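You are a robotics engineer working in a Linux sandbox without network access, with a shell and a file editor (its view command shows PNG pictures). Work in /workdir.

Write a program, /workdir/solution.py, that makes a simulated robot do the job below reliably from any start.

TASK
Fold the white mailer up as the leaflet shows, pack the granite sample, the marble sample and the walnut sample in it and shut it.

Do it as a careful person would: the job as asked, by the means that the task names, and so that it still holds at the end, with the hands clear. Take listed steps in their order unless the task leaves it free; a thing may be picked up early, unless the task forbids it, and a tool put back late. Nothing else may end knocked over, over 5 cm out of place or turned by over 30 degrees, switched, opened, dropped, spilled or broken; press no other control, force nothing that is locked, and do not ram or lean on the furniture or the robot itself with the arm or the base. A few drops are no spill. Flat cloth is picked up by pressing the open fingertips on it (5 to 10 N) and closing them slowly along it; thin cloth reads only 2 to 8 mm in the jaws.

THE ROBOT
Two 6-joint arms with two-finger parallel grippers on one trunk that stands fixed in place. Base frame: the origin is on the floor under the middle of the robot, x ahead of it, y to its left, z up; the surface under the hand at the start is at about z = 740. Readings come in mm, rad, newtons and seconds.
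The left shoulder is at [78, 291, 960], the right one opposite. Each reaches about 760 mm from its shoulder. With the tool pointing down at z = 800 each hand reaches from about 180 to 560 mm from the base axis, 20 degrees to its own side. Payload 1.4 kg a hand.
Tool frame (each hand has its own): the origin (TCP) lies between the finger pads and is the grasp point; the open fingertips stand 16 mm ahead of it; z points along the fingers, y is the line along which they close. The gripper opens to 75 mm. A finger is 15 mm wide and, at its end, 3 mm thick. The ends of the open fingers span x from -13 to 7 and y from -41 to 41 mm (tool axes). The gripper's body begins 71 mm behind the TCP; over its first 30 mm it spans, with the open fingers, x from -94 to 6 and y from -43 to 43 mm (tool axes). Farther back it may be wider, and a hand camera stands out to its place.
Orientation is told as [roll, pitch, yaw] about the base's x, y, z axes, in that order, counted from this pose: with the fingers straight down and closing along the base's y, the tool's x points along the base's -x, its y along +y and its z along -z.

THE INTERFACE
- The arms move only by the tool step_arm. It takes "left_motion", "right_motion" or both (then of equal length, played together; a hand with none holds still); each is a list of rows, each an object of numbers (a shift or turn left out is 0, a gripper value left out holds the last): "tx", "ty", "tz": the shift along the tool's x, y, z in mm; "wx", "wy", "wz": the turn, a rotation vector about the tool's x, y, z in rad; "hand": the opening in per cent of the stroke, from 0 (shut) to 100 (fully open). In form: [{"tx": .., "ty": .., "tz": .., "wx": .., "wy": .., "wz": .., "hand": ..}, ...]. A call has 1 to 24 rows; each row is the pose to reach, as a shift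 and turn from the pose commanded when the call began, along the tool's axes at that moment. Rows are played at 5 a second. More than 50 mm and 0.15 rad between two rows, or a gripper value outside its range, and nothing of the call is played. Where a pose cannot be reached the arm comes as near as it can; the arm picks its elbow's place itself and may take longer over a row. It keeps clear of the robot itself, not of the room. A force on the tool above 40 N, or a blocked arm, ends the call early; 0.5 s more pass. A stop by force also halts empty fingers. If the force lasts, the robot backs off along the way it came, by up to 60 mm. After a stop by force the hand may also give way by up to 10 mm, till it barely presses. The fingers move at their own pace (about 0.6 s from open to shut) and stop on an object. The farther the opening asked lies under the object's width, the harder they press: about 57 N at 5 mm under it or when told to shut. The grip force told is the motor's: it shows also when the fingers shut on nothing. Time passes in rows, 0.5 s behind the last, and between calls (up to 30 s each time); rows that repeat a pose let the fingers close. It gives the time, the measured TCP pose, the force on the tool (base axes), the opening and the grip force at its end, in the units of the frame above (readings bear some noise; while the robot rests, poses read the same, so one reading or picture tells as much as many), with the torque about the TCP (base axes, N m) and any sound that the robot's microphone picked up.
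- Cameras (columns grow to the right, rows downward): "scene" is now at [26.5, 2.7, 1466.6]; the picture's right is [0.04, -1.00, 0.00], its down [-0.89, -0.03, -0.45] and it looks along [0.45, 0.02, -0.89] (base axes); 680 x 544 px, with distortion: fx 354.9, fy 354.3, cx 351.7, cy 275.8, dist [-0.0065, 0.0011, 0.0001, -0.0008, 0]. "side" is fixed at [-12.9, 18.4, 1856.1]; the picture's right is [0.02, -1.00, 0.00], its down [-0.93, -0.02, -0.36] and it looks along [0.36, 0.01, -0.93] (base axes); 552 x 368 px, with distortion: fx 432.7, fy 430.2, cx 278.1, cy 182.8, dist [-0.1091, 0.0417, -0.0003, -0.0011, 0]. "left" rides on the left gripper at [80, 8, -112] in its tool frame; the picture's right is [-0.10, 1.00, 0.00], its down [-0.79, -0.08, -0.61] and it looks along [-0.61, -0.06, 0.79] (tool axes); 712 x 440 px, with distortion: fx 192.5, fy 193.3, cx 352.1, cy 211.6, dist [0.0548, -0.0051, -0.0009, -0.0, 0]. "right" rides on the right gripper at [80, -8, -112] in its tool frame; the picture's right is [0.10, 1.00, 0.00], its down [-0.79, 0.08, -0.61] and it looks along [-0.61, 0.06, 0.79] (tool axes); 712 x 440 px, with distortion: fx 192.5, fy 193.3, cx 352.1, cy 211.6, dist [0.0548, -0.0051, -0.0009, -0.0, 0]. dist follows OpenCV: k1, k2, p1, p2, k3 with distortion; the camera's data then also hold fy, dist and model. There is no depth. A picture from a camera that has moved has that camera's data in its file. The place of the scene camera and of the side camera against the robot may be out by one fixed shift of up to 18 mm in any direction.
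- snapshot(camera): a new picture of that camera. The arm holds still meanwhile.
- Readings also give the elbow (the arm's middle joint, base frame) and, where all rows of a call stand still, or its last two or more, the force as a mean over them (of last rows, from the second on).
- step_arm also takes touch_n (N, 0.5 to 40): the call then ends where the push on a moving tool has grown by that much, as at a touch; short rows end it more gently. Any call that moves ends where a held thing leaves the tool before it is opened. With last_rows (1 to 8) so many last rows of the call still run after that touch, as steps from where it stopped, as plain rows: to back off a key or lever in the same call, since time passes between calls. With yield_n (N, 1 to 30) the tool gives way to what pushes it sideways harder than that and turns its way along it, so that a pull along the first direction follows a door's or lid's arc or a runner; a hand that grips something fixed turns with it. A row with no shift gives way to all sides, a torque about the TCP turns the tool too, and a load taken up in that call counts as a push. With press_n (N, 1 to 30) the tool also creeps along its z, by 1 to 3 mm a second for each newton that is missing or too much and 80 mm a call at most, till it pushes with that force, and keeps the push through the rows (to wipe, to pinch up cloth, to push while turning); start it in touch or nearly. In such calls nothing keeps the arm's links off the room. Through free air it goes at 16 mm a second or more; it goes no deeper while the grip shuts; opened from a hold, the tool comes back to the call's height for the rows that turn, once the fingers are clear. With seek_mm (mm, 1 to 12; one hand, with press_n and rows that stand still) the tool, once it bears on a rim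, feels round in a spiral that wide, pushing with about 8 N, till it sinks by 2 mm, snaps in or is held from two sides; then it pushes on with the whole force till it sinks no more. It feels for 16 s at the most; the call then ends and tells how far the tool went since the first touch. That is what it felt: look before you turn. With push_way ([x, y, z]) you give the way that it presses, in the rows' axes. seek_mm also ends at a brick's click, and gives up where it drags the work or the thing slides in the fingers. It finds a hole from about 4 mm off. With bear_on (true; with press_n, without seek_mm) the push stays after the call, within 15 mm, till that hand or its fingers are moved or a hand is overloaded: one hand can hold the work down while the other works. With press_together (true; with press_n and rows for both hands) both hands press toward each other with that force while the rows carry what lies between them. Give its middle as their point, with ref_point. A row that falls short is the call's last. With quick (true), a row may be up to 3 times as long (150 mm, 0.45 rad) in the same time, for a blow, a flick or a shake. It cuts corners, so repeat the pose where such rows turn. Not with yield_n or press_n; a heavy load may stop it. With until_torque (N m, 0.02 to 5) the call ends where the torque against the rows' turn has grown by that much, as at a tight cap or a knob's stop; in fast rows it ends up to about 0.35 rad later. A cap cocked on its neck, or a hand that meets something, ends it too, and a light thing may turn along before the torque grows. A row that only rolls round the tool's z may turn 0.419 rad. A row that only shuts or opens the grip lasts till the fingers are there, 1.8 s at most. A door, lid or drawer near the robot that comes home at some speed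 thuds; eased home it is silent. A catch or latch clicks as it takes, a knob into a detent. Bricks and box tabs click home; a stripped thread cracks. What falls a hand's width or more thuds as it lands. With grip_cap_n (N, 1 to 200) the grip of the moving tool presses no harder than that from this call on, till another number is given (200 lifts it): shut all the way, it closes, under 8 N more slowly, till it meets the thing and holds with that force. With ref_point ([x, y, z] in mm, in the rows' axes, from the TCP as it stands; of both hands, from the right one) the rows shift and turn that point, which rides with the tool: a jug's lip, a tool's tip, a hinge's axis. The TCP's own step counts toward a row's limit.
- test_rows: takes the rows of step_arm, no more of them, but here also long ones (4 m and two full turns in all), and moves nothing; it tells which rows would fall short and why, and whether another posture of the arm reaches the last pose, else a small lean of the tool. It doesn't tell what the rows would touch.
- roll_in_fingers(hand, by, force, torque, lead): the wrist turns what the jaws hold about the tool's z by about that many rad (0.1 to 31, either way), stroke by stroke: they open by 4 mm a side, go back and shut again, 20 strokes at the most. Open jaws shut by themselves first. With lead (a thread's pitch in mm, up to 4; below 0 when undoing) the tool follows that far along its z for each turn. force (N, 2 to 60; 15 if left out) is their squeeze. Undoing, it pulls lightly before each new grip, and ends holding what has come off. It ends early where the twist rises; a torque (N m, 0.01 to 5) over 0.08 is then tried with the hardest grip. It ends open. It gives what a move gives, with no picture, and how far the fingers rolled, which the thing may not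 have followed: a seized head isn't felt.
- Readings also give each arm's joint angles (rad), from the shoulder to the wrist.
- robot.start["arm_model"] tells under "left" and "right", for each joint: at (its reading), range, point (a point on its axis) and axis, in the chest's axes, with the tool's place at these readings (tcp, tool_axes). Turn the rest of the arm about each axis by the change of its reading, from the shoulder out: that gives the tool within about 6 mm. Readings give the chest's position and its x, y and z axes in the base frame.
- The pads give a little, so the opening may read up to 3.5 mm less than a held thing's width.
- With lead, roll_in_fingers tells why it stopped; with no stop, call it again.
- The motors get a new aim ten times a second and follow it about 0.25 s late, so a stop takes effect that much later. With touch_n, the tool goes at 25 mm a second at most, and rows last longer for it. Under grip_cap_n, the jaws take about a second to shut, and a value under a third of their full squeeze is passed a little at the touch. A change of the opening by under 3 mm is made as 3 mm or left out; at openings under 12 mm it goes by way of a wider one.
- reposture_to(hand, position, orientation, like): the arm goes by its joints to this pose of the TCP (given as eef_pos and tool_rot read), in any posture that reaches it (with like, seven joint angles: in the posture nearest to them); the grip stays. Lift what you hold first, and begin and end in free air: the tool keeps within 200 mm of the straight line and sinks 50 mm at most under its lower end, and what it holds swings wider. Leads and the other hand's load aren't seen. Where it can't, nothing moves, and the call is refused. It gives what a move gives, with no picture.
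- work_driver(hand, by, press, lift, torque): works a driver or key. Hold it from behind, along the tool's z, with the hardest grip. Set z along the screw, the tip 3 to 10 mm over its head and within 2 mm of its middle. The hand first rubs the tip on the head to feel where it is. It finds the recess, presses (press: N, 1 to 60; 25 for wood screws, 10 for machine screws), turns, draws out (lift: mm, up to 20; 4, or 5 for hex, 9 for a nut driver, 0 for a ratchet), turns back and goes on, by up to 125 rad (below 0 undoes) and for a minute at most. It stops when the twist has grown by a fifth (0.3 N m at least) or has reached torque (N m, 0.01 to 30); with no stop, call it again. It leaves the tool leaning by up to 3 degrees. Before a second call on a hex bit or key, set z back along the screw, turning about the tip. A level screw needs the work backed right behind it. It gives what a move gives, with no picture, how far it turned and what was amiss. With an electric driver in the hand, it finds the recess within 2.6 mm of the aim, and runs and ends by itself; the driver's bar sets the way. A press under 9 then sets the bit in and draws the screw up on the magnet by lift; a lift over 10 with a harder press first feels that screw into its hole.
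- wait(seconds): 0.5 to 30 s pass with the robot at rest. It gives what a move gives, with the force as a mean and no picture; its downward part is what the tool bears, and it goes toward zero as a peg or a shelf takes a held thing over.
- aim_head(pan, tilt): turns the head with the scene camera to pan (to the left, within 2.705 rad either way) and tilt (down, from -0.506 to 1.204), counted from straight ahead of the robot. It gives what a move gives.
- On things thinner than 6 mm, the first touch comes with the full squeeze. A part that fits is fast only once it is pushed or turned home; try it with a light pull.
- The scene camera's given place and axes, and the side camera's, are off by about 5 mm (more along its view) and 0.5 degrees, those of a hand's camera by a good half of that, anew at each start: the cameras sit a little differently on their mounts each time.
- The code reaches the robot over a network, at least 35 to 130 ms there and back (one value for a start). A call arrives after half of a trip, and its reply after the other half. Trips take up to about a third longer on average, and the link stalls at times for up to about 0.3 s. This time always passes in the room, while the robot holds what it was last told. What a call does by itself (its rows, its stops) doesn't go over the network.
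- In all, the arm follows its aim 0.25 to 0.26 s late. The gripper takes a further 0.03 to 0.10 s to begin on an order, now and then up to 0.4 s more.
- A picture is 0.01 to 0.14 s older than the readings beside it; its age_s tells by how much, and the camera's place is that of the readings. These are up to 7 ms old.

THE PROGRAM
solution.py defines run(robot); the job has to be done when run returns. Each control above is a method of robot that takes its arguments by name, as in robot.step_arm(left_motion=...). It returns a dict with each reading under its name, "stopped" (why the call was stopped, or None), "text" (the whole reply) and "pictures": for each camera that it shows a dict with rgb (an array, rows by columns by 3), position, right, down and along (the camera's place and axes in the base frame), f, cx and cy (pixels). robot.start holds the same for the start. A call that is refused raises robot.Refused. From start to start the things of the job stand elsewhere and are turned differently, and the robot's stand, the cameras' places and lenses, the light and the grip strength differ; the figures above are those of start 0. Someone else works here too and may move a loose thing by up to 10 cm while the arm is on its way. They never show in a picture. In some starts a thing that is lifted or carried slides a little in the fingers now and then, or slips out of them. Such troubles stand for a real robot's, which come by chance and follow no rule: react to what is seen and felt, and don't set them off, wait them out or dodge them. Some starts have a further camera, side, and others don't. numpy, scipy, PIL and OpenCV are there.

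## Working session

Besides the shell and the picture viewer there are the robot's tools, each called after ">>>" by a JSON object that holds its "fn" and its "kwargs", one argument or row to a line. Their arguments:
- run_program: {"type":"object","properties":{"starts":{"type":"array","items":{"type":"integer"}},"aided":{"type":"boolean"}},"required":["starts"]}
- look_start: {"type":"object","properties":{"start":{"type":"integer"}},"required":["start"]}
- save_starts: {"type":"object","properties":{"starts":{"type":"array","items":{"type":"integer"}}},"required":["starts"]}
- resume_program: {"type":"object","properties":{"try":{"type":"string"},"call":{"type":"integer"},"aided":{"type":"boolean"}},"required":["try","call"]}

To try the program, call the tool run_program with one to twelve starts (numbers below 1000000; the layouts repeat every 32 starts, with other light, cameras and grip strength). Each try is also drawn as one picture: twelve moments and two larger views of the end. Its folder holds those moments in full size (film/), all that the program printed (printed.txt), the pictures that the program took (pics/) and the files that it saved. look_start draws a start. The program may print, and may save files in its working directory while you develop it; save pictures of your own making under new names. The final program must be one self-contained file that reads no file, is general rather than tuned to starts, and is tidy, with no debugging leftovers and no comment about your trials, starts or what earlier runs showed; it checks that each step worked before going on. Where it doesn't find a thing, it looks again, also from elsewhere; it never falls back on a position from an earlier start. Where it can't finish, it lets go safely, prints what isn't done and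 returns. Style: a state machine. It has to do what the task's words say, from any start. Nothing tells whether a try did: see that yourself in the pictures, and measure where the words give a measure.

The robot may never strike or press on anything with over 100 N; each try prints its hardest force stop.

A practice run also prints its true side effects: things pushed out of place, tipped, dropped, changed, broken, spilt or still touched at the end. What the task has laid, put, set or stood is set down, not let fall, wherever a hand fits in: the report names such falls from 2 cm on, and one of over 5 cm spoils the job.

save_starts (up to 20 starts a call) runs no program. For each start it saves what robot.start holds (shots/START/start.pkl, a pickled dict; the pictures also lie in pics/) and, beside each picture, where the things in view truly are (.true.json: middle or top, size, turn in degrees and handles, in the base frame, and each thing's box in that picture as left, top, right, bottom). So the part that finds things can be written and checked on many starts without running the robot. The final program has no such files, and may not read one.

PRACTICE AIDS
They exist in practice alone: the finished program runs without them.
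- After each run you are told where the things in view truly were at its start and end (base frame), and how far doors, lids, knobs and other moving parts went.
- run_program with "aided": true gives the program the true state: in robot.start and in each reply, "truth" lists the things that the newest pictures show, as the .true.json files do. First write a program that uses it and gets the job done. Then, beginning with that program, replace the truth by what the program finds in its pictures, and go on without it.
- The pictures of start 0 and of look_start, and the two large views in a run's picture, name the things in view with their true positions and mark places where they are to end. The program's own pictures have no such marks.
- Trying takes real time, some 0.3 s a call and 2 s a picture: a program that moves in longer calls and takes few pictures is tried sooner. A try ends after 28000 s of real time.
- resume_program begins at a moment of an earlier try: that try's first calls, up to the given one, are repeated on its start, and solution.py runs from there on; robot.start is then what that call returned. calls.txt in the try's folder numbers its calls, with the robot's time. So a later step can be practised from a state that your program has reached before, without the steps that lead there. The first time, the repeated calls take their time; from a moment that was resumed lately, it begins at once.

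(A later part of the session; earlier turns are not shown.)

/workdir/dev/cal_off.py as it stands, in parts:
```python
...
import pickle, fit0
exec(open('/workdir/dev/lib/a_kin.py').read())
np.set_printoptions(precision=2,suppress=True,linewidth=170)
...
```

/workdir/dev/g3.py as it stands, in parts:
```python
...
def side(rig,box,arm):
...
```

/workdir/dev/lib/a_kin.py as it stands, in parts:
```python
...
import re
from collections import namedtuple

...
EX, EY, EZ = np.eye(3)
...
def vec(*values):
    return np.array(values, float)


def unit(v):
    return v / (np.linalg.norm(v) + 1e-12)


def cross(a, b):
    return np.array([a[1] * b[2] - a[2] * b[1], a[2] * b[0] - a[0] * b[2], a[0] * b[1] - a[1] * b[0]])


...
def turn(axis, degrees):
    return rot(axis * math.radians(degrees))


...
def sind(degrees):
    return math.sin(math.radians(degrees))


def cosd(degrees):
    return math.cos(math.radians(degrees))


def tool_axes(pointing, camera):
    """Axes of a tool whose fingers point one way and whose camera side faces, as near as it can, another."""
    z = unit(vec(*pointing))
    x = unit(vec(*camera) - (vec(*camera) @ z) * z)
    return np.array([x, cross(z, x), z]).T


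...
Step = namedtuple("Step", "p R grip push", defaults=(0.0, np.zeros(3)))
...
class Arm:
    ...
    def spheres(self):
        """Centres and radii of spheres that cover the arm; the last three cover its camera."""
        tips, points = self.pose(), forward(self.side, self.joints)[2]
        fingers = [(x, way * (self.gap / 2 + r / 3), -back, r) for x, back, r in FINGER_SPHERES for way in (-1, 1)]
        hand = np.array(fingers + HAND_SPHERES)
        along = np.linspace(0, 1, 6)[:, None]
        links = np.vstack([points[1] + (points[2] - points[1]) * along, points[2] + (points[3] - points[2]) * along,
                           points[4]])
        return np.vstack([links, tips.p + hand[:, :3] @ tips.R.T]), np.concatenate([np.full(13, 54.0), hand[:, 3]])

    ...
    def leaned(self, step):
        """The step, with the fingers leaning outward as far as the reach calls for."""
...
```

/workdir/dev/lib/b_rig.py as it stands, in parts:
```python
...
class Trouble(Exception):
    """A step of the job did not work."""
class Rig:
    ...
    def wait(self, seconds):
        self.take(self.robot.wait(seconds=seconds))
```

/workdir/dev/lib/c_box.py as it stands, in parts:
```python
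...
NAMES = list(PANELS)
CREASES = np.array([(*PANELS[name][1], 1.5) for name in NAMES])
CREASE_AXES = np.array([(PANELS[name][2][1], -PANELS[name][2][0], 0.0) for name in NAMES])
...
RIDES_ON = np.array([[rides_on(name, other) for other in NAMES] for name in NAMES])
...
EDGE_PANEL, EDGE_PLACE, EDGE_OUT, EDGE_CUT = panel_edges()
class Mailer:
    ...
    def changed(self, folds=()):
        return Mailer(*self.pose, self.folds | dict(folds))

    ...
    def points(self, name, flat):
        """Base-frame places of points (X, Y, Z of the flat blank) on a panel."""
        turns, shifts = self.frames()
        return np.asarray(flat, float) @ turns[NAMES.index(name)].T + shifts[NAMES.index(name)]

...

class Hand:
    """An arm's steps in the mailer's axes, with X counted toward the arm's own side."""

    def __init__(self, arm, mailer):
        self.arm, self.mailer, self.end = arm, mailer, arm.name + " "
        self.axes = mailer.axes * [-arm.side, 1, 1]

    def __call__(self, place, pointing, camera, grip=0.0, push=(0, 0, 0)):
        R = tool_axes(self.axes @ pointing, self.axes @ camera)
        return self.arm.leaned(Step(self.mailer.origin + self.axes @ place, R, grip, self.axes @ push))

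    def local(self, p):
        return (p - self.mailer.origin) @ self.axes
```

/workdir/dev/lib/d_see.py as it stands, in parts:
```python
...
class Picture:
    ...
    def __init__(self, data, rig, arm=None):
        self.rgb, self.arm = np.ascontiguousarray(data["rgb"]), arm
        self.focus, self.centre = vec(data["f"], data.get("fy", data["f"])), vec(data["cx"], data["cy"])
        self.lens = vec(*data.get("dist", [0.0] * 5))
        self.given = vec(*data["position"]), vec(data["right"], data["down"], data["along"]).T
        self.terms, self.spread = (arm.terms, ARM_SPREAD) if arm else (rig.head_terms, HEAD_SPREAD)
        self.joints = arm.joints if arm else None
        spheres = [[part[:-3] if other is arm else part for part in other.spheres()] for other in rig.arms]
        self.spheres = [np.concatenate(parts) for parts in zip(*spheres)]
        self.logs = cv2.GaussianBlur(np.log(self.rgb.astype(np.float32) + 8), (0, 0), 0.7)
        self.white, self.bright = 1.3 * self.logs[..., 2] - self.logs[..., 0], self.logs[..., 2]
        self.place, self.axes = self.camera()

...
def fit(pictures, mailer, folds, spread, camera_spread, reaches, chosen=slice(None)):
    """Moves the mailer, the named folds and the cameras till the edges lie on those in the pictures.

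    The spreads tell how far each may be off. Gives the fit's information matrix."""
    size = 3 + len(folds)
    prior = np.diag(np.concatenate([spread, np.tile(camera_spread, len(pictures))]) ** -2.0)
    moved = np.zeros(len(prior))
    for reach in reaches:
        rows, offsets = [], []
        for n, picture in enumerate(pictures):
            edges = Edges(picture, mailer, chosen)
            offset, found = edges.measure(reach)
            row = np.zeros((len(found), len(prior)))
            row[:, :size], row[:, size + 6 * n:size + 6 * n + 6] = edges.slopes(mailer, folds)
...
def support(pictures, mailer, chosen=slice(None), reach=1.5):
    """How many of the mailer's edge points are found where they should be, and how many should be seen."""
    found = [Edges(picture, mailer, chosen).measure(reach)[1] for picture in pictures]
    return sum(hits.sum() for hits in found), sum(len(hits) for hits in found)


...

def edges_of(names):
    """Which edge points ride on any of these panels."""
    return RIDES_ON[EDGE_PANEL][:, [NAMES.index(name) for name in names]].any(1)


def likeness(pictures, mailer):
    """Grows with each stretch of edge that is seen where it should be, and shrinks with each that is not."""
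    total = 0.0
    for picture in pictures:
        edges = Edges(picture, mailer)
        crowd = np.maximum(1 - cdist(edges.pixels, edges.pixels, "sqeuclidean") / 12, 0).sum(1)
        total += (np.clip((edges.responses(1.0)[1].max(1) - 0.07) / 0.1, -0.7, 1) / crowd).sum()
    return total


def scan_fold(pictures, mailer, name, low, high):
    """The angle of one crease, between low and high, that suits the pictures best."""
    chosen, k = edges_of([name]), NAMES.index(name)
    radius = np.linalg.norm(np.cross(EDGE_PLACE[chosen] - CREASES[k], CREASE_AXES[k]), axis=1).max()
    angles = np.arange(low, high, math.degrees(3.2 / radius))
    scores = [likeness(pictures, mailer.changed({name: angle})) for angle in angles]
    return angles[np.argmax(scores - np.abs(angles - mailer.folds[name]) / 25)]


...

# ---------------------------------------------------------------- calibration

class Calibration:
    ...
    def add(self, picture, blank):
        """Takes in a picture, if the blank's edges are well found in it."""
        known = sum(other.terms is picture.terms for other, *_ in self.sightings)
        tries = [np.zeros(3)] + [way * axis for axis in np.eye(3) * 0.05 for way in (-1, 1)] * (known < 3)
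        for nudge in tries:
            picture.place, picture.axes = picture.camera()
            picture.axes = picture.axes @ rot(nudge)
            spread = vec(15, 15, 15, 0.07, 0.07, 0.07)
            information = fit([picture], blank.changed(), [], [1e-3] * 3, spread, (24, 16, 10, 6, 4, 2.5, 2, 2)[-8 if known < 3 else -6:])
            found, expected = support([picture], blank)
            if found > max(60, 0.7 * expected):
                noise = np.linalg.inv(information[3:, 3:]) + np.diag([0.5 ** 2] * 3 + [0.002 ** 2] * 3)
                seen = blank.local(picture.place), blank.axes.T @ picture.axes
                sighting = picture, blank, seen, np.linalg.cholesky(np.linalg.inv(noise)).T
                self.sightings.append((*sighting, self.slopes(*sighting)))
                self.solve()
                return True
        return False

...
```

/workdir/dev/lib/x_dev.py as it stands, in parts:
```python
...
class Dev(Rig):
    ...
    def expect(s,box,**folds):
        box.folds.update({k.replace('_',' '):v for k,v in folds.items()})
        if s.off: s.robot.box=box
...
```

```bash
cd /workdir; python3 - <<'E'
s=open('dev/lib/c_box.py').read()
s=s[:s.index('\n\nclass Hand:')]
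open('dev/lib/c_box.py','w').write(s)

s=open('dev/lib/d_see.py').read()
a=s.index('def edges_of('); b=s.index('def likeness(')
s=s[:a]+'''def edges_of(names):
    """Which edge points ride on any of these panels."""
    return RIDES_ON[EDGE_PANEL][:, [NAMES.index(name) for name in names]].any(1)


'''+s[b:]
a=s.index('def scan_fold('); b=s.index('# ---------------------------------------------------------------- calibration')
s=s[:a]+'''def doubt(name, low, high):
    """The two ends of the range in which a crease may stand."""
    return {name: low}, {name: high}


def scan(pictures, mailer, low, high):
    """The folds between low and high that suit the pictures best."""
    sweep = 0.0
    for name in low:
        k = NAMES.index(name)
        radii = np.linalg.norm(np.cross(EDGE_PLACE[edges_of([name])] - CREASES[k], CREASE_AXES[k]), axis=1)
        sweep += radii.max() * math.radians(abs(high[name] - low[name]))
    tries = [{name: low[name] + (high[name] - low[name]) * t for name in low}
             for t in np.linspace(0, 1, int(sweep / 3.2) + 2)]
    return max(tries, key=lambda folds: likeness(pictures, mailer.changed(folds))
               - max(abs(folds[name] - mailer.folds[name]) for name in folds) / 30)


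def track(pictures, mailer, doubts):
    """Fits the mailer to the pictures, trying out the doubtful folds. Gives the share of its edges that is found."""
    unsure = [name for low, _ in doubts for name in low]
    for picture in pictures:
        picture.place, picture.axes = picture.camera()
    camera_spread = np.outer([1 + picture.strain / 4 for picture in pictures], [1, 1, 1, 0.003, 0.003, 0.003])
    fit(pictures, mailer, [], [10, 10, 3], camera_spread, (7, 5, 3, 2), ~edges_of(unsure))
    for _ in range(2 if len(doubts) > 1 else 1):
        for low, high in doubts:
            mailer.folds.update(scan(pictures, mailer, low, high))
        spread = [2, 2, 1] + [8 if name in unsure else 4 for name in NAMES[1:]]
        fit(pictures, mailer, NAMES[1:], spread, camera_spread, (4, 3, 2, 1.5))
    found, expected = support(pictures, mailer)
    return found / max(expected, 40)


'''+s[b:]
s=s.replace("np.concatenate([spread, np.tile(camera_spread, len(pictures))])","np.concatenate([spread, np.ravel(camera_spread)])")
s=s.replace("        self.joints = arm.joints if arm else None\n","        self.joints, self.strain = (arm.joints, np.linalg.norm(arm.aim.push)) if arm else (None, 0.0)\n")
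s=s.replace("""            spread = vec(15, 15, 15, 0.07, 0.07, 0.07)
            information = fit([picture], blank.changed(), [], [1e-3] * 3, spread, (24, 16, 10, 6, 4, 2.5, 2, 2)[-8 if known < 3 else -6:])
""","""            reaches = (24, 16) * (known < 3) + (10, 6, 4, 2.5, 2, 2)
            information = fit([picture], blank.changed(), [], [1e-3] * 3, [15] * 3 + [0.07] * 3, reaches)
""")
open('dev/lib/d_see.py','w').write(s)

s=open('dev/lib/a_kin.py').read()
s=s.replace("""points[2] + (points[3] - points[2]) * along,
                           points[4]])
        return np.vstack([links, tips.p + hand[:, :3] @ tips.R.T]), np.concatenate([np.full(13, 54.0), hand[:, 3]])""","""points[2] + (points[3] - points[2]) * along,
                           points[4], points[4] - 45 * tips.R[:, 2]])
        return np.vstack([links, tips.p + hand[:, :3] @ tips.R.T]), np.concatenate([np.full(14, 54.0), hand[:, 3]])""")
s=s.replace("from collections import namedtuple","from collections import Counter, namedtuple")
open('dev/lib/a_kin.py','w').write(s)
E
cat > dev/lib/f_fold.py <<'E'


# ---------------------------------------------------------------- a hand at the mailer

# Ways for a hand's camera to face, in the hand's axes.
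OUTWARD, FORWARD = (1, 0, 0), (0, -1, 0)
HOLDING = -0.36, 0.3, -1


class Hand:
    """An arm's steps and moves in the mailer's axes, with X counted toward the arm's own side."""

    def __init__(self, job, arm):
        self.job, self.rig, self.arm, self.end = job, job.rig, arm, arm.name + " "

    @property
    def axes(self):
        return self.job.mailer.axes * [-self.arm.side, 1, 1]

    @property
    def other(self):
        return self.job.left if self is self.job.right else self.job.right

    @property
    def place(self):
        return (self.arm.pose().p - self.job.mailer.origin) @ self.axes

    def step(self, place, pointing, camera, grip=0.0, push=(0, 0, 0), mailer=None):
        mailer = mailer or self.job.mailer
        axes = mailer.axes * [-self.arm.side, 1, 1]
        turned = tool_axes(axes @ pointing, axes @ camera)
        return self.arm.leaned(Step(mailer.origin + axes @ place, turned, grip, axes @ push))

    def move(self, steps, speed, brace=None, **options):
        """Moves through the steps; the other hand, which holds the mailer, can brace it with a sideways force."""
        holder = self.other.arm
        braced = [] if brace is None else [(holder, holder.aim._replace(push=holder.aim.push * EZ + self.axes @ brace))]
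        self.rig.move((self.arm, steps), *braced, speed=speed, **options)

    def swing(self, steps):
        self.rig.swing((self.arm, steps))

    def settle(self, tolerance=0.8):
        self.rig.settle(self.arm, tolerance=tolerance)

    def aside(self):
        """The step beside the mailer from which the hand's camera sees all of it."""
        return self.step((235, -50, 130), (-0.3, 0.15, -1), (1, -0.7, 0))

    def pin(self, place, pointing, camera, force):
        """Holds the mailer down with the shut fingertips."""
        turned = tool_axes(pointing, camera)
        touch = vec(*place) + EZ * max(abs(turned[2, 0]) * 6, abs(turned[2, 1]) * 2)
        over = vec(place[0], place[1] - 20 * (pointing[1] > 0.25), max(80, place[2] + 50))
        round_lid = [self.step((170, -85, 115), pointing, (1, -0.3, 0)), self.step((30, -55, 95), pointing, camera)]
        self.swing(round_lid * (pointing is HOLDING) + [self.step(over, pointing, camera)])
        self.job.confirm()
        self.move(self.step(touch + 6 * EZ, pointing, camera), 18)
        self.settle(1.5)
        self.move([self.step(touch - 2 * EZ, pointing, camera, push=-EZ * share * force) for share in (0, 1)], 4)
        self.job.confirm(self.other.arm)

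    def unpin(self, shift):
        free = self.arm.aim._replace(push=np.zeros(3))
        self.move([free, free._replace(p=free.p + 8 * EZ), free._replace(p=free.p + self.axes @ shift)], 15)

    def hold(self, place, force):
        """Holds the mailer down inside its walls, clear of the upright lid."""
        self.pin(place, HOLDING, OUTWARD, force)

    def leave(self):
        self.unpin((10, -30, 85))
        self.move(self.step((170, -85, 115), HOLDING, (1, -0.3, 0)), 25)
        self.swing(self.aside())


class Flap:
    """A flap that swings up from the bench, with the pad of one open finger at its free edge."""

    def __init__(self, hand, crease, outward, camera, pointing=None):
        self.hand, self.crease, self.outward, self.camera = hand, vec(*crease, 0), vec(*outward, 0), camera
        self.pointing = -0.19 * self.outward - EZ if pointing is None else pointing
        closing = tool_axes(self.pointing, camera)[:, 1]
        self.offset = -14 * closing * np.sign(closing @ self.outward)

    def step(self, radius, angle, rise=0.0, inward=0.0, lift=0.0, behind=0.0):
        """The pad at a radius and angle from the crease, pushing toward the crease and round it."""
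        along, normal = self.outward * cosd(angle) + EZ * sind(angle), EZ * cosd(angle) - self.outward * sind(angle)
        place = self.crease + along * radius - normal * behind + EZ * rise + self.offset
        return self.hand.step(place, self.pointing, self.camera, 28, normal * lift - along * inward)

    def pad(self):
        return self.hand.place - self.offset - self.crease

    def angle(self):
        return math.degrees(math.atan2(self.pad()[2], self.pad() @ self.outward))

    def engage(self, radius, force, rise=0.0):
        """Slides the pad along the bench against the edge and pushes on it. Gives the height of the bench."""
        hand, outside = self.hand, radius + 6
        hand.swing(self.step(outside, 0, 60))
        hand.move(self.step(outside, 0, 8 + rise), 15)
        hand.settle()
        hand.move([self.step(outside, 0, rise), self.step(outside, 0, rise, lift=-7)], 3)
        height = self.pad()[2]
        hand.move([self.step(outside, 0, height, force / 2, -4 - 0.6 * force),
                   self.step(radius - 4, 0, height, force, -4 - 0.9 * force)], 3, brace=self.outward * 0.55 * force)
        hand.move([self.step(radius - 4, 0, height, force, -force * share) for share in (0.9, 0.6, 0.3, 0)], 3)
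        return height

    def scoop(self, radius, force, lift, top, curl=0.0):
        """Raises the edge by the pad's friction, far enough for it to stay off the bench."""
        height = self.engage(radius, force)
        self.hand.move([self.step(radius - 4 - curl * (angle / top) ** 2.5, angle, height, force,
                                  lift * min(1, angle / 18)) for angle in np.linspace(0, top, 7)], 3)
        self.hand.rig.wait(4)
        self.hand.move([self.step(radius - 2, 0.6 * top, 0, 0.6 * force, lift / 2), self.step(radius + 3, top / 2),
                        self.step(radius + 15, top / 2), self.step(radius + 15, top / 2, 50)], 10, brace=np.zeros(3))


# ---------------------------------------------------------------- folding the tray

# Folded card springs back by some 40 per cent, so each crease is first bent well past its place.

def flatten(hand, step, angle, goal):
    """Presses a wall on, harder each time, till it lies at the goal angle, and keeps it there."""
    aim, force = goal - 3, 7
    for _ in range(6):
        hand.move(step(aim, force), 6)
        missing = goal - angle()
        if missing < 1.2:
            break
        aim, force = min(aim + 0.55 * missing, goal + 10), min(force + 0.6 * missing, 20)
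    hand.rig.wait(7)


def fold_front_wall(job, again):
    worker, holder = job.right, job.left
    if job.fold("front") < 4:
        holder.pin((-15, 18, 3), (-0.6, -0.2, -1), OUTWARD, 24)
        Flap(worker, (32, -61.5), (0, -1), OUTWARD).scoop(63.2, 13 + min(again, 2), 4, 24)
        holder.unpin((20, 0, 75))
        job.expect({"front": 7})
    holder.pin((22, 18, 3), (-0.55, 0, -1), FORWARD, 22)
    flap, start = Flap(worker, (80, -61.5), (0, -1), OUTWARD, (-0.3, 0.25, -1)), job.fold("front")
    if start < 18:
        height = flap.engage(62, 7, 2)
        worker.move([flap.step(59, angle, height, 7, min(5, angle / 3)) for angle in (0, 5, 10, 15, 22, 30)], 4)
    else:
        worker.swing(flap.step(76, start - 10, 40))
        worker.move([flap.step(76, start - 10, 2), flap.step(55, start - 6, 2)], 8)
    worker.move([flap.step(radius, angle, 2, inward, lift, behind) for radius, angle, inward, lift, behind
                 in ((58, 45, 5, 5, 0), (56, 60, 2, 4.5, 0), (53, 75, 0, 4, 2), (50, 90, 0, 4, 2))
                 if angle > min(start, 89)], 6)

    def over(angle, force):
        return flap.step(50, angle, 2, 0, force, 2)

    worker.move([over(angle, 4) for angle in (105, 120, 135, 145)], 6, brace=-EY)
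    flatten(worker, over, flap.angle, 155 + 3 * min(again, 2))
    worker.move([over(angle, 0) for angle in (145, 120, 100, 84)] + [flap.step(70, 84), flap.step(100, 84)], 12)
    job.expect({"front": 92, "left front ear": -30, "right front ear": -30})
    worker.swing(worker.aside())
    holder.unpin((20, 0, 90))
    holder.swing(holder.aside())
    return [doubt("front", 0, 110), doubt("left front ear", -75, 10), doubt("right front ear", -75, 10)]


def wing_grip(hand, reach, fold, grip, back=0.0, lift=0.0):
    """The fingers astride the right wing, which stands at that fold while the back wall stands at its own."""
    raised, crease, outward = turn(EX, back), vec(0, 61.5, 1.5), vec(cosd(fold), 0, sind(fold))
    twist = 0.36 * back
    place = raised @ (vec(97, 198, 1.5) + outward * reach - crease) + crease
    return hand.step(place, raised @ (-outward * cosd(twist) + EY * (0.05 - sind(twist))),
                     raised @ (outward * sind(twist) - EY * cosd(twist)), grip, raised @ EZ * lift)


def raise_wing(job):
    """Bends the right wing up from the bench and brings the open fingers round it."""
    worker = job.right

    def spatula(X, Z, push=(0, 0, 0)):
        place = vec(X, 198, Z) + 20 * vec(-sind(26), 0, cosd(26))
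        return worker.step(place, (-cosd(26), 0.05, -sind(26)), FORWARD, 40, push)

    if job.fold("right wing") > 25:
        worker.swing(wing_grip(worker, 105, 36, 34))
        worker.move(wing_grip(worker, 44, 36, 34), 10)
        return
    for force in (8, 10):
        if job.fold("right wing") < 7:
            Flap(worker, (97, 195), (1, 0), FORWARD).scoop(55, force, 3, 42)
            job.look([doubt("right wing", 0, 35)], [worker.arm])
    if job.fold("right wing") < 5:
        raise Trouble("the wing slipped off the finger")
    worker.swing(spatula(175, 50))
    worker.move(spatula(165, 9), 12)
    worker.settle()
    worker.move([spatula(162, 3, (0, 0, -1.5)), spatula(140, 3, (-1, 0, -1.5))], 5)
    worker.move([spatula(97 + 43 * cosd(angle), 3 + 43 * sind(angle), 2.5 * vec(-sind(angle), 0, cosd(angle)))
                 for angle in (10, 25, 40, 55, 62)], 6)
    job.rig.wait(5)
    worker.move(wing_grip(worker, 44, 50, 34), 8)
    job.expect({"right wing": 33})


def lift_lid(job, again):
    """Starts the back wall's fold, with the lid's right wing for a handle."""
    worker, holder = job.right, job.left
    holder.pin((45, 185, 3), (-0.3, 0.3, -1), (1, -0.7, 0), 20)
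    raise_wing(job)
    worker.move([wing_grip(worker, 44, 32, 24), wing_grip(worker, 24, 32, 16)], 7)
    holder.unpin((0, 0, 90))
    holder.pin((10, -12, 3), (-0.5, 0.05, -1), OUTWARD, 20)
    worker.move([wing_grip(worker, 24, 32, 0)] * 3, 25, grip_cap_n=6 + 3 * min(again, 2))
    worker.move([wing_grip(worker, 24, 32 - back / 6, 0, back, min(3, back / 5)) for back in (7, 15, 30)], 6)
    worker.move([wing_grip(worker, 24, 32 - back / 6, 0, back, 2) for back in (45, 60, 75, 88)], 9)
    job.rig.wait(4)
    worker.move([wing_grip(worker, 24, 17, 0, back) for back in (75, 60, 50)] + [wing_grip(worker, 24, 17, 30, 50)] * 2
                + [wing_grip(worker, 85, 17, 30, 50)], 14, grip_cap_n=200)
    job.expect({"back": 47, "right wing": 28})
    holder.unpin((60, 0, 90))
    job.rig.swing((holder.arm, holder.aside()), (worker.arm, worker.aside()))
    return [doubt("back", 0, 70), doubt("right wing", 0, 60)]


def fold_back_wall(job, again):
    """Pushes the lid over from behind, then slides down to the back wall and presses that."""
    worker, holder, level, steep = job.right, job.left, (-1, 0.15, -0.62), (-0.6, 0, -1)

    def behind(X, radius, angle, force=0.0, gap=8, pointing=level):
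        along, normal = vec(0, cosd(angle), sind(angle)), vec(0, -sind(angle), cosd(angle))
        return worker.step(vec(X, 61.5, 1.5) + along * radius - normal * gap, pointing, FORWARD, 0, normal * force)

    def angle_now():
        _, Y, Z = worker.place - (0, 61.5, 1.5)
        return math.degrees(math.atan2(Z, Y) + math.asin(6 / math.hypot(Y, Z)))

    holder.pin((166, -25, 3), (-0.7, 0, -1), FORWARD, 24)
    start = max(min(job.fold("back") - 21, 60), 10)
    worker.swing(behind(190, 160, start))
    worker.move(behind(80, 160, start), 25)
    worker.move([behind(80, 162, angle, 1.6 * np.clip((angle - 40) / 50, 0, 1))
                 for angle in (27, 42, 60, 75, 90, 105, 120) if angle > start], 10)
    worker.move([behind(78, 130, 130, 1.8, 8, (-0.8, 0.05, -0.8)), behind(75, 85, 132, 2.8, 7, steep),
                 behind(72, 50, 135, 4, 7, steep), behind(72, 50, 145, 4, 6, steep)], 8)
    flatten(worker, lambda angle, force: behind(72, 50, angle, force, 6, steep), angle_now, 155 + 3 * min(again, 2))
    worker.move([behind(72, 50, 145, 0, 7, steep), behind(72, 50, 132, 0, 7, steep), behind(75, 85, 130, 0, 8, steep),
                 behind(78, 130, 128, 0, 8, (-0.8, 0.05, -0.8))]
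                + [behind(80, 162, angle) for angle in (120, 100, 85, 75)] + [behind(200, 150, 75)], 14)
    job.expect({"back": 91, "left back ear": -25, "right back ear": -25})
    worker.swing(worker.aside())
    holder.unpin((40, 0, 100))
    holder.swing(holder.aside())
    return [doubt("back", 40, 105), doubt("left back ear", -75, 10), doubt("right back ear", -75, 10)]


def ear_pose(yaw):
    return vec(-cosd(yaw), sind(yaw), -1.1), vec(-sind(yaw), -cosd(yaw), 0)


def start_front_ear(hand):
    """Swings a front ear part way, straddled and pushed low down, so that its wall stays where it is."""
    def straddle(angle, grip, gap=0.0, force=0.0, Z=14):
        along, normal = vec(cosd(angle), sind(angle), 0), vec(-sind(angle), cosd(angle), 0)
        roll = min(angle, angle / 2)
        turned = tool_axes(-0.35 * along + (0.16 + (angle - roll) / 150) * normal - EZ, (cosd(roll), sind(roll), 0))
        closing = turned[:, 1] * np.sign(turned[:, 1] @ normal)
        place = vec(105, -61.5, Z) + along * 46 - normal * (1.5 + gap + 6 * sind(angle - roll)) + closing * grip / 2
        return hand.step(place, turned[:, 2], turned[:, 0], grip, normal * force)

    hand.swing(straddle(-22, 64, 31, Z=85))
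    hand.move(straddle(-22, 64, 31), 15)
    hand.move([straddle(-18, 40, 10), straddle(-8, 30, 0, 1.5)]
              + [straddle(angle, 30, 0, 2.5) for angle in (10, 25, 40, 55)], 8)
    hand.rig.wait(3)
    hand.move([straddle(40, 30, 6), straddle(28, 36, 16), straddle(28, 36, 16, Z=80)], 14)


def fold_ear(hand, wall, peak):
    way = -1 if wall == "front" else 1

    def behind(angle, gap=0.0, force=0.0, reach=44, rise=0):
        up, inward = vec(0, way * cosd(88), sind(88)), vec(0, -way * sind(88), cosd(88))
        along, normal = EX * cosd(angle) + inward * sind(angle), inward * cosd(angle) - EX * sind(angle)
        pose = ear_pose(np.interp(angle, [0, 60, 150], [-15, 5, 28] if wall == "front" else [-5, 8, 38]))
        gap += 1.5 + np.abs(normal @ tool_axes(*pose)) @ [6, 2, 0]
        place = vec(105, way * 61.5, 1.5 + rise) + up * 15 + along * reach - normal * gap
        return hand.step(place, *pose, 0, normal * force)

    if wall == "front":
        if hand.job.fold(hand.end + "front ear") < 20:
            start_front_ear(hand)
        hand.swing(behind(0, 18, reach=80, rise=50))
        hand.move([behind(0, 18, reach=72), behind(0, 16, reach=46)], 15)
        hand.move([behind(angle, 0, 2) for angle in (15, 30, 45, 60)], 8)
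    else:
        hand.swing(hand.step((165, 122, 85), *ear_pose(-10)))
        hand.move(hand.step((126, 122, 16), *ear_pose(-10)), 15)
        hand.move([hand.step(place, *ear_pose(-10)) for place in ((136, 104, 16), (146, 84, 16))]
                  + [behind(angle, 0, 2.5 * min(1, (angle + 20) / 30)) for angle in (0, 15, 30, 45, 60)], 8)
    hand.move([behind(angle, 0, 2) for angle in (75, 90, 105, 120, 132, 143, peak)], 8)
    hand.rig.wait(6)
    hand.move([behind(angle) for angle in (140, 125, 105, 88)] + [behind(75, 10), behind(70, 45, rise=40)], 14)
    hand.job.expect({f"{hand.end}{wall} ear": 90, wall: 82})


def fold_ears(worker, again):
    job, holder, ears = worker.job, worker.other, []
    holder.hold((30, -12, 3), 22)
    for wall in ("front", "back"):
        if job.fold(f"{worker.end}{wall} ear") < EAR_WANTED:
            fold_ear(worker, wall, 155 + 4 * min(again, 2))
            ears.append(doubt(f"{worker.end}{wall} ear", -50, 120))
    worker.swing(worker.aside())
    holder.leave()
    return [doubt("front", 65, 110), doubt("back", 65, 100)] + ears


def square_walls(job, again):
    """Pushes the front and back walls upright, where folding the ears has left them leaning out."""
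    worker, holder, extra = job.right, job.left, 2 * min(again, 2)
    holder.hold((30, -12, 3), 22)
    pose = (-0.7, 0.2, -1), (0.3, -1, 0)
    worker.swing(worker.step((95, -105, 100), *pose))
    worker.move([worker.step((85, -105, 42), *pose), worker.step((85, -64 + extra, 42), *pose, 0, (0, 2.5, 0))], 10)
    job.rig.wait(2)
    worker.move([worker.step(place, *pose) for place in ((85, -100, 42), (190, -100, 110))], 15)
    pose = (-1, 0.15, -0.62), FORWARD
    worker.swing(worker.step((220, 40, 150), *pose))
    worker.move([worker.step((X, 150, 150), *pose) for X in (200, 80)], 25)
    worker.move(worker.step((80, 62 - 2 * extra, 150), *pose), 12)
    job.rig.wait(2)
    worker.move([worker.step((X, 120, 150), *pose) for X in (80, 200)], 15)
    job.expect({"front": 91, "back": 90})
    worker.swing(worker.aside())
    holder.leave()
    return [doubt("front", 70, 105), doubt("back", 70, 100)]


def side_folds(hand, outer, top, inner):
    return {hand.end + "outer": outer, hand.end + "top": top, hand.end + "inner": inner}


def roll_side(worker, again):
    """Stands a side wall up, rolls its inner half over the ears and presses its tabs into the floor."""
    job, holder = worker.job, worker.other

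    def sweep(X, Z, pitch, grip=0.0, push=(0, 0, 0)):
        place = vec(X, -12, Z) - vec(-sind(pitch), 0, cosd(pitch)) * grip / 2
        return worker.step(place, (-cosd(pitch), 0.5 * sind(pitch) ** 2, -sind(pitch)), FORWARD, grip, push)

    def raising(angle, pitch=35, grip=0):
        return sweep(108.3 + 108 * cosd(angle) + 2 * sind(angle), 1.5 + 108 * sind(angle) - 2 * cosd(angle), pitch,
                     grip, 1.5 * vec(-sind(angle), 0, cosd(angle)))

    def rolling(angle, pitch, grip, force):
        top = min(angle - 10, 88)
        return sweep(108.3 - 6.7 * sind(top) - 47 * sind(angle) + 3 * cosd(angle),
                     64.5 + 6.7 * cosd(top) + 47 * cosd(angle) + 3 * sind(angle), pitch, grip,
                     -force * vec(cosd(angle), 0, sind(angle)))

    def upright(X, Z, grip, force=0.0):
        return worker.step((X, -12, Z), (0, 0.5, -1), FORWARD, grip, -force * EZ)

    holder.hold((50, -15, 3), 22)
    for force in (5, 6.5):
        if job.fold(worker.end + "top") < 9:
            Flap(worker, (108.3, -10), (1, 0), FORWARD).scoop(133, force, 1.2, 38, 15)
            job.look([doubt(worker.end + "top", 0, 45)], [worker.arm])
    if job.fold(worker.end + "top") < 7:
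        raise Trouble("the side wall slipped off the finger")
    worker.swing(sweep(265, 60, 35))
    worker.move([sweep(255, 6, 35), sweep(226, 6, 35)], 10)
    worker.move([raising(10), raising(20), raising(35), raising(50, 38, 20), raising(65, 48, 50), raising(80, 60, 75),
                 raising(95, 72, 75), raising(108, 84, 75)], 9)
    worker.move([rolling(55, 88, 75, 3), rolling(70, 90, 75, 3), rolling(85, 90, 75, 3), rolling(100, 90, 75, 3),
                 rolling(115, 90, 72, 2.5)], 6)
    worker.move([rolling(125, 90, 56, 2), rolling(140, 90, 42, 1), rolling(155, 90, 31, 0)], 5)
    worker.move([upright(109.8 - grip / 2, Z, grip) for Z, grip in ((22, 34), (12, 36), (10, 36))], 4)
    worker.settle()
    worker.move([upright(109.8 - grip / 2, Z, grip) for Z, grip in ((10.5, 28), (11, 20), (12, 14))]
                + [upright(105.3, 12, 5)] * 2, 4, grip_cap_n=30)
    worker.move([upright(105.3, Z, grip) for Z, grip in ((12, 14), (12, 24), (30, 36), (90, 36))], 10, grip_cap_n=200)
    worker.move([upright(105, 90, 0), upright(105, 77, 0)], 10)
    worker.settle()
    worker.move([upright(105, Z, 0, force) for Z, force in ((68, 3), (67, 22), (67, 22), (68, 0), (100, 0))], 4)
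    job.expect(side_folds(worker, 90, 90, 90)
               | {worker.end + "front ear": 90, worker.end + "back ear": 90, "front": 90, "back": 90})
    worker.swing(worker.aside())
    holder.leave()
    return [(side_folds(worker, 0, 0, 0), side_folds(worker, 90, 90, 90))]


def flatten_wing(job, again):
    """Bends the right wing back, out of the right side wall's way."""
    worker, holder = job.right, job.left

    def before(angle, force=0.0, gap=0, reach=38, Z=104):
        along, normal = vec(cosd(angle), -sind(angle), 0), vec(sind(angle), cosd(angle), 0)
        yaw = np.interp(angle, [-45, 40], [35, 60])
        return worker.step(vec(97, 61.5, Z) + along * reach - normal * (4 + gap), (-cosd(yaw), sind(yaw), -0.75),
                           (cosd(yaw), -sind(yaw), 0), 0, normal * force)

    holder.hold((12, -15, 3), 25)
    worker.swing(before(45, 0, 25, 80, 130))
    worker.move(before(45, 0, 12), 15)
    worker.move([before(30, 1), before(10, 3), before(-10, 4), before(-30, 4), before(-50 - 8 * min(again, 1), 4)], 7)
    job.rig.wait(5)
    worker.move([before(-25), before(0), before(15, 0, 15), before(15, 0, 25, 90, 120)], 14)
    job.expect({"right wing": -3})
    worker.swing(worker.aside())
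    holder.leave()
    return [doubt("right wing", -25, 50)]


# ---------------------------------------------------------------- folding the lid

def fold_tuck_flap(job, again):
    """Pinches the tuck flap from the side and rolls it over; the lid gives way backward meanwhile."""
    worker, holder, rest = job.right, job.left, job.fold("tuck")

    def astride(fold, lid, grip=0, away=0):
        along = vec(0, -sind(lid + fold), cosd(lid + fold))
        place = vec(68, 61.5 - 120 * sind(lid), 64.5 + 120 * cosd(lid)) + along * 22 + vec(1, -0.15, -0.1) * away
        return worker.step(place, -EX * cosd(20) - along * sind(20), -along, grip)

    holder.hold(job.middle_of_load(holder), 25)
    rest, lid = max(rest, 0), np.clip(job.fold("back") + job.fold("lid") - 90, -10, 5)
    worker.swing(astride(rest, lid, 50, 100))
    worker.move(astride(rest, lid, 50), 15)
    worker.move([astride(rest, lid)] * 3, 25, grip_cap_n=200)
    worker.move([astride(fold, -0.27 * fold) for fold in (15, 30, 45, 60, 75, 90, 100, 112 + 5 * min(again, 1))
                 if fold > rest], 8)
    job.rig.wait(5)
    worker.move([astride(90, -20), astride(68, -8)], 12)
    worker.move([astride(64, -4), astride(64, -4, 30), astride(64, -4, 30), astride(64, -4, 30, 100)], 14)
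    job.expect({"tuck": 62, "lid": -5})
    worker.swing(worker.aside())
    holder.leave()
    return [doubt("lid", -20, 10), doubt("tuck", -10, 90)]


def fold_wing(worker, again):
    job, holder = worker.job, worker.other

    def behind(angle, force=0.0, gap=0, reach=36):
        along, normal = vec(cosd(angle), -sind(angle), 0), vec(-sind(angle), -cosd(angle), 0)
        yaw = np.interp(angle, [0, 90, 168], [0, 15, 48])
        pointing, camera = vec(-cosd(yaw), sind(yaw), -math.tan(math.pi / 6)), vec(-sind(yaw), -cosd(yaw), 0)
        place = vec(97, 61.5, 104) + along * reach - normal * (1.5 + gap + 6 * abs(camera @ normal))
        return worker.step(place, pointing, camera, 0, normal * force)

    holder.hold(job.middle_of_load(holder), 25)
    worker.swing(behind(0, 0, 34, 110))
    worker.move([behind(0, 0, 26), behind(0, 0, 10)], 15)
    worker.move([behind(0, 2), behind(15, 4.5), behind(30, 5), behind(45, 4)], 6)
    worker.move([behind(angle, 3.5) for angle in (60, 75, 90, 105, 120, 135, 150, 160, 172 + 5 * min(again, 2))], 8)
    job.rig.wait(7)
    worker.move([behind(angle) for angle in (150, 130, 110, 95)] + [behind(90, 0, 60)], 14)
    job.expect({worker.end + "wing": 94, "lid": -9})
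    worker.swing(worker.aside())
    holder.leave()
    return [doubt("lid", -20, 10), doubt(worker.end + "wing", -10, 115)]


def shut_lid(job, again):
    """Tips the lid forward, takes lid and tuck flap between the fingers and steers the flap behind the front wall."""
    worker, holder = job.right, job.left

    def behind(lid, force=0.0, gap=0, X=40):
        along, normal = vec(0, -sind(lid), cosd(lid)), vec(0, cosd(lid), sind(lid))
        place = vec(X, 61.5, 64.5) + along * 104 + normal * (8 + gap)
        return worker.step(place, (-1, 0.15, -0.62), FORWARD, 0, -normal * force)

    def astride(lid, tuck, reach=28, away=0, slack=0, effort=1):
        lean, flap = np.interp(lid, [35, 70], [12, 38]), lid + tuck
        crease, along = vec(-10, 61.5 - 120 * sind(lid), 64.5 + 120 * cosd(lid)), vec(0, -sind(flap), cosd(flap))
        flap_normal, lid_normal, closing = (vec(0, cosd(angle), sind(angle)) for angle in (flap, lid, lean))
        pointing = unit(vec(-0.4, sind(lean), -cosd(lean)))
        grip = (reach * sind(tuck) + 1.5 - 1.5 * cosd(tuck)) / cosd(lid - lean)
        place = crease + along * reach + 1.5 * flap_normal + closing * grip / 2 - pointing * away
        push = -effort * (flap_normal * np.clip((tuck - 66) / 7, 0, 6) + 2 * lid_normal)
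        return worker.step(place, pointing, OUTWARD, grip + slack, push)

    def on_top(lid, force):
        place = vec(-10, 61.5 - 100 * sind(lid), 67 + 100 * cosd(lid)) - 30 * vec(0, cosd(30), sind(30))
        return worker.step(place, (-0.4, sind(30), -cosd(30)), OUTWARD, 60, -force * EZ)

    holder.pin((105, -15, 66), (-0.65, 0.1, -1), FORWARD, 22)
    if job.fold("lid") < 25:
        start = min(job.fold("back") + job.fold("lid") - 94, -12)
        worker.swing(behind(start, 0, 15, 200))
        worker.move(behind(start, 0, 15), 25)
        worker.move([behind(0, 1), behind(15, 3), behind(30, 3), behind(45, 2.5), behind(65, 2.5)], 10)
        job.rig.wait(4)
        worker.move([behind(50), behind(30), behind(25, 0, 20)], 14)
        job.expect({"lid": 35})
        worker.move(astride(36, 70, 28, 50, 24, 0), 25)
    else:
        worker.swing([worker.step((150, -60, 200), (-0.4, 0.2, -1), OUTWARD), astride(36, 70, 28, 50, 24, 0)])
    job.confirm(worker.arm)
    worker.move([astride(36, 70, 28, 0, 24, 0), astride(38, 85, 28, 0, 14), astride(42, 100, 28, 0, 6),
                 astride(48, 110), astride(54, 114), astride(60, 114), astride(66, 112), astride(73, 106, 24)], 6)
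    worker.move([on_top(76, 2), on_top(82, 4), on_top(90, 8), on_top(90, 16), on_top(90, 16)], 5)
    job.rig.wait(5)
    worker.move([on_top(90, 0), on_top(40, 0)], 8)
    job.expect({"lid": 90, "tuck": 88, "left wing": 91, "right wing": 91})
    worker.swing(worker.aside())
    holder.unpin((20, 0, 50))
    holder.swing(holder.aside())
    return [doubt("lid", 20, 92)]
E
```

```text
(no output)
```

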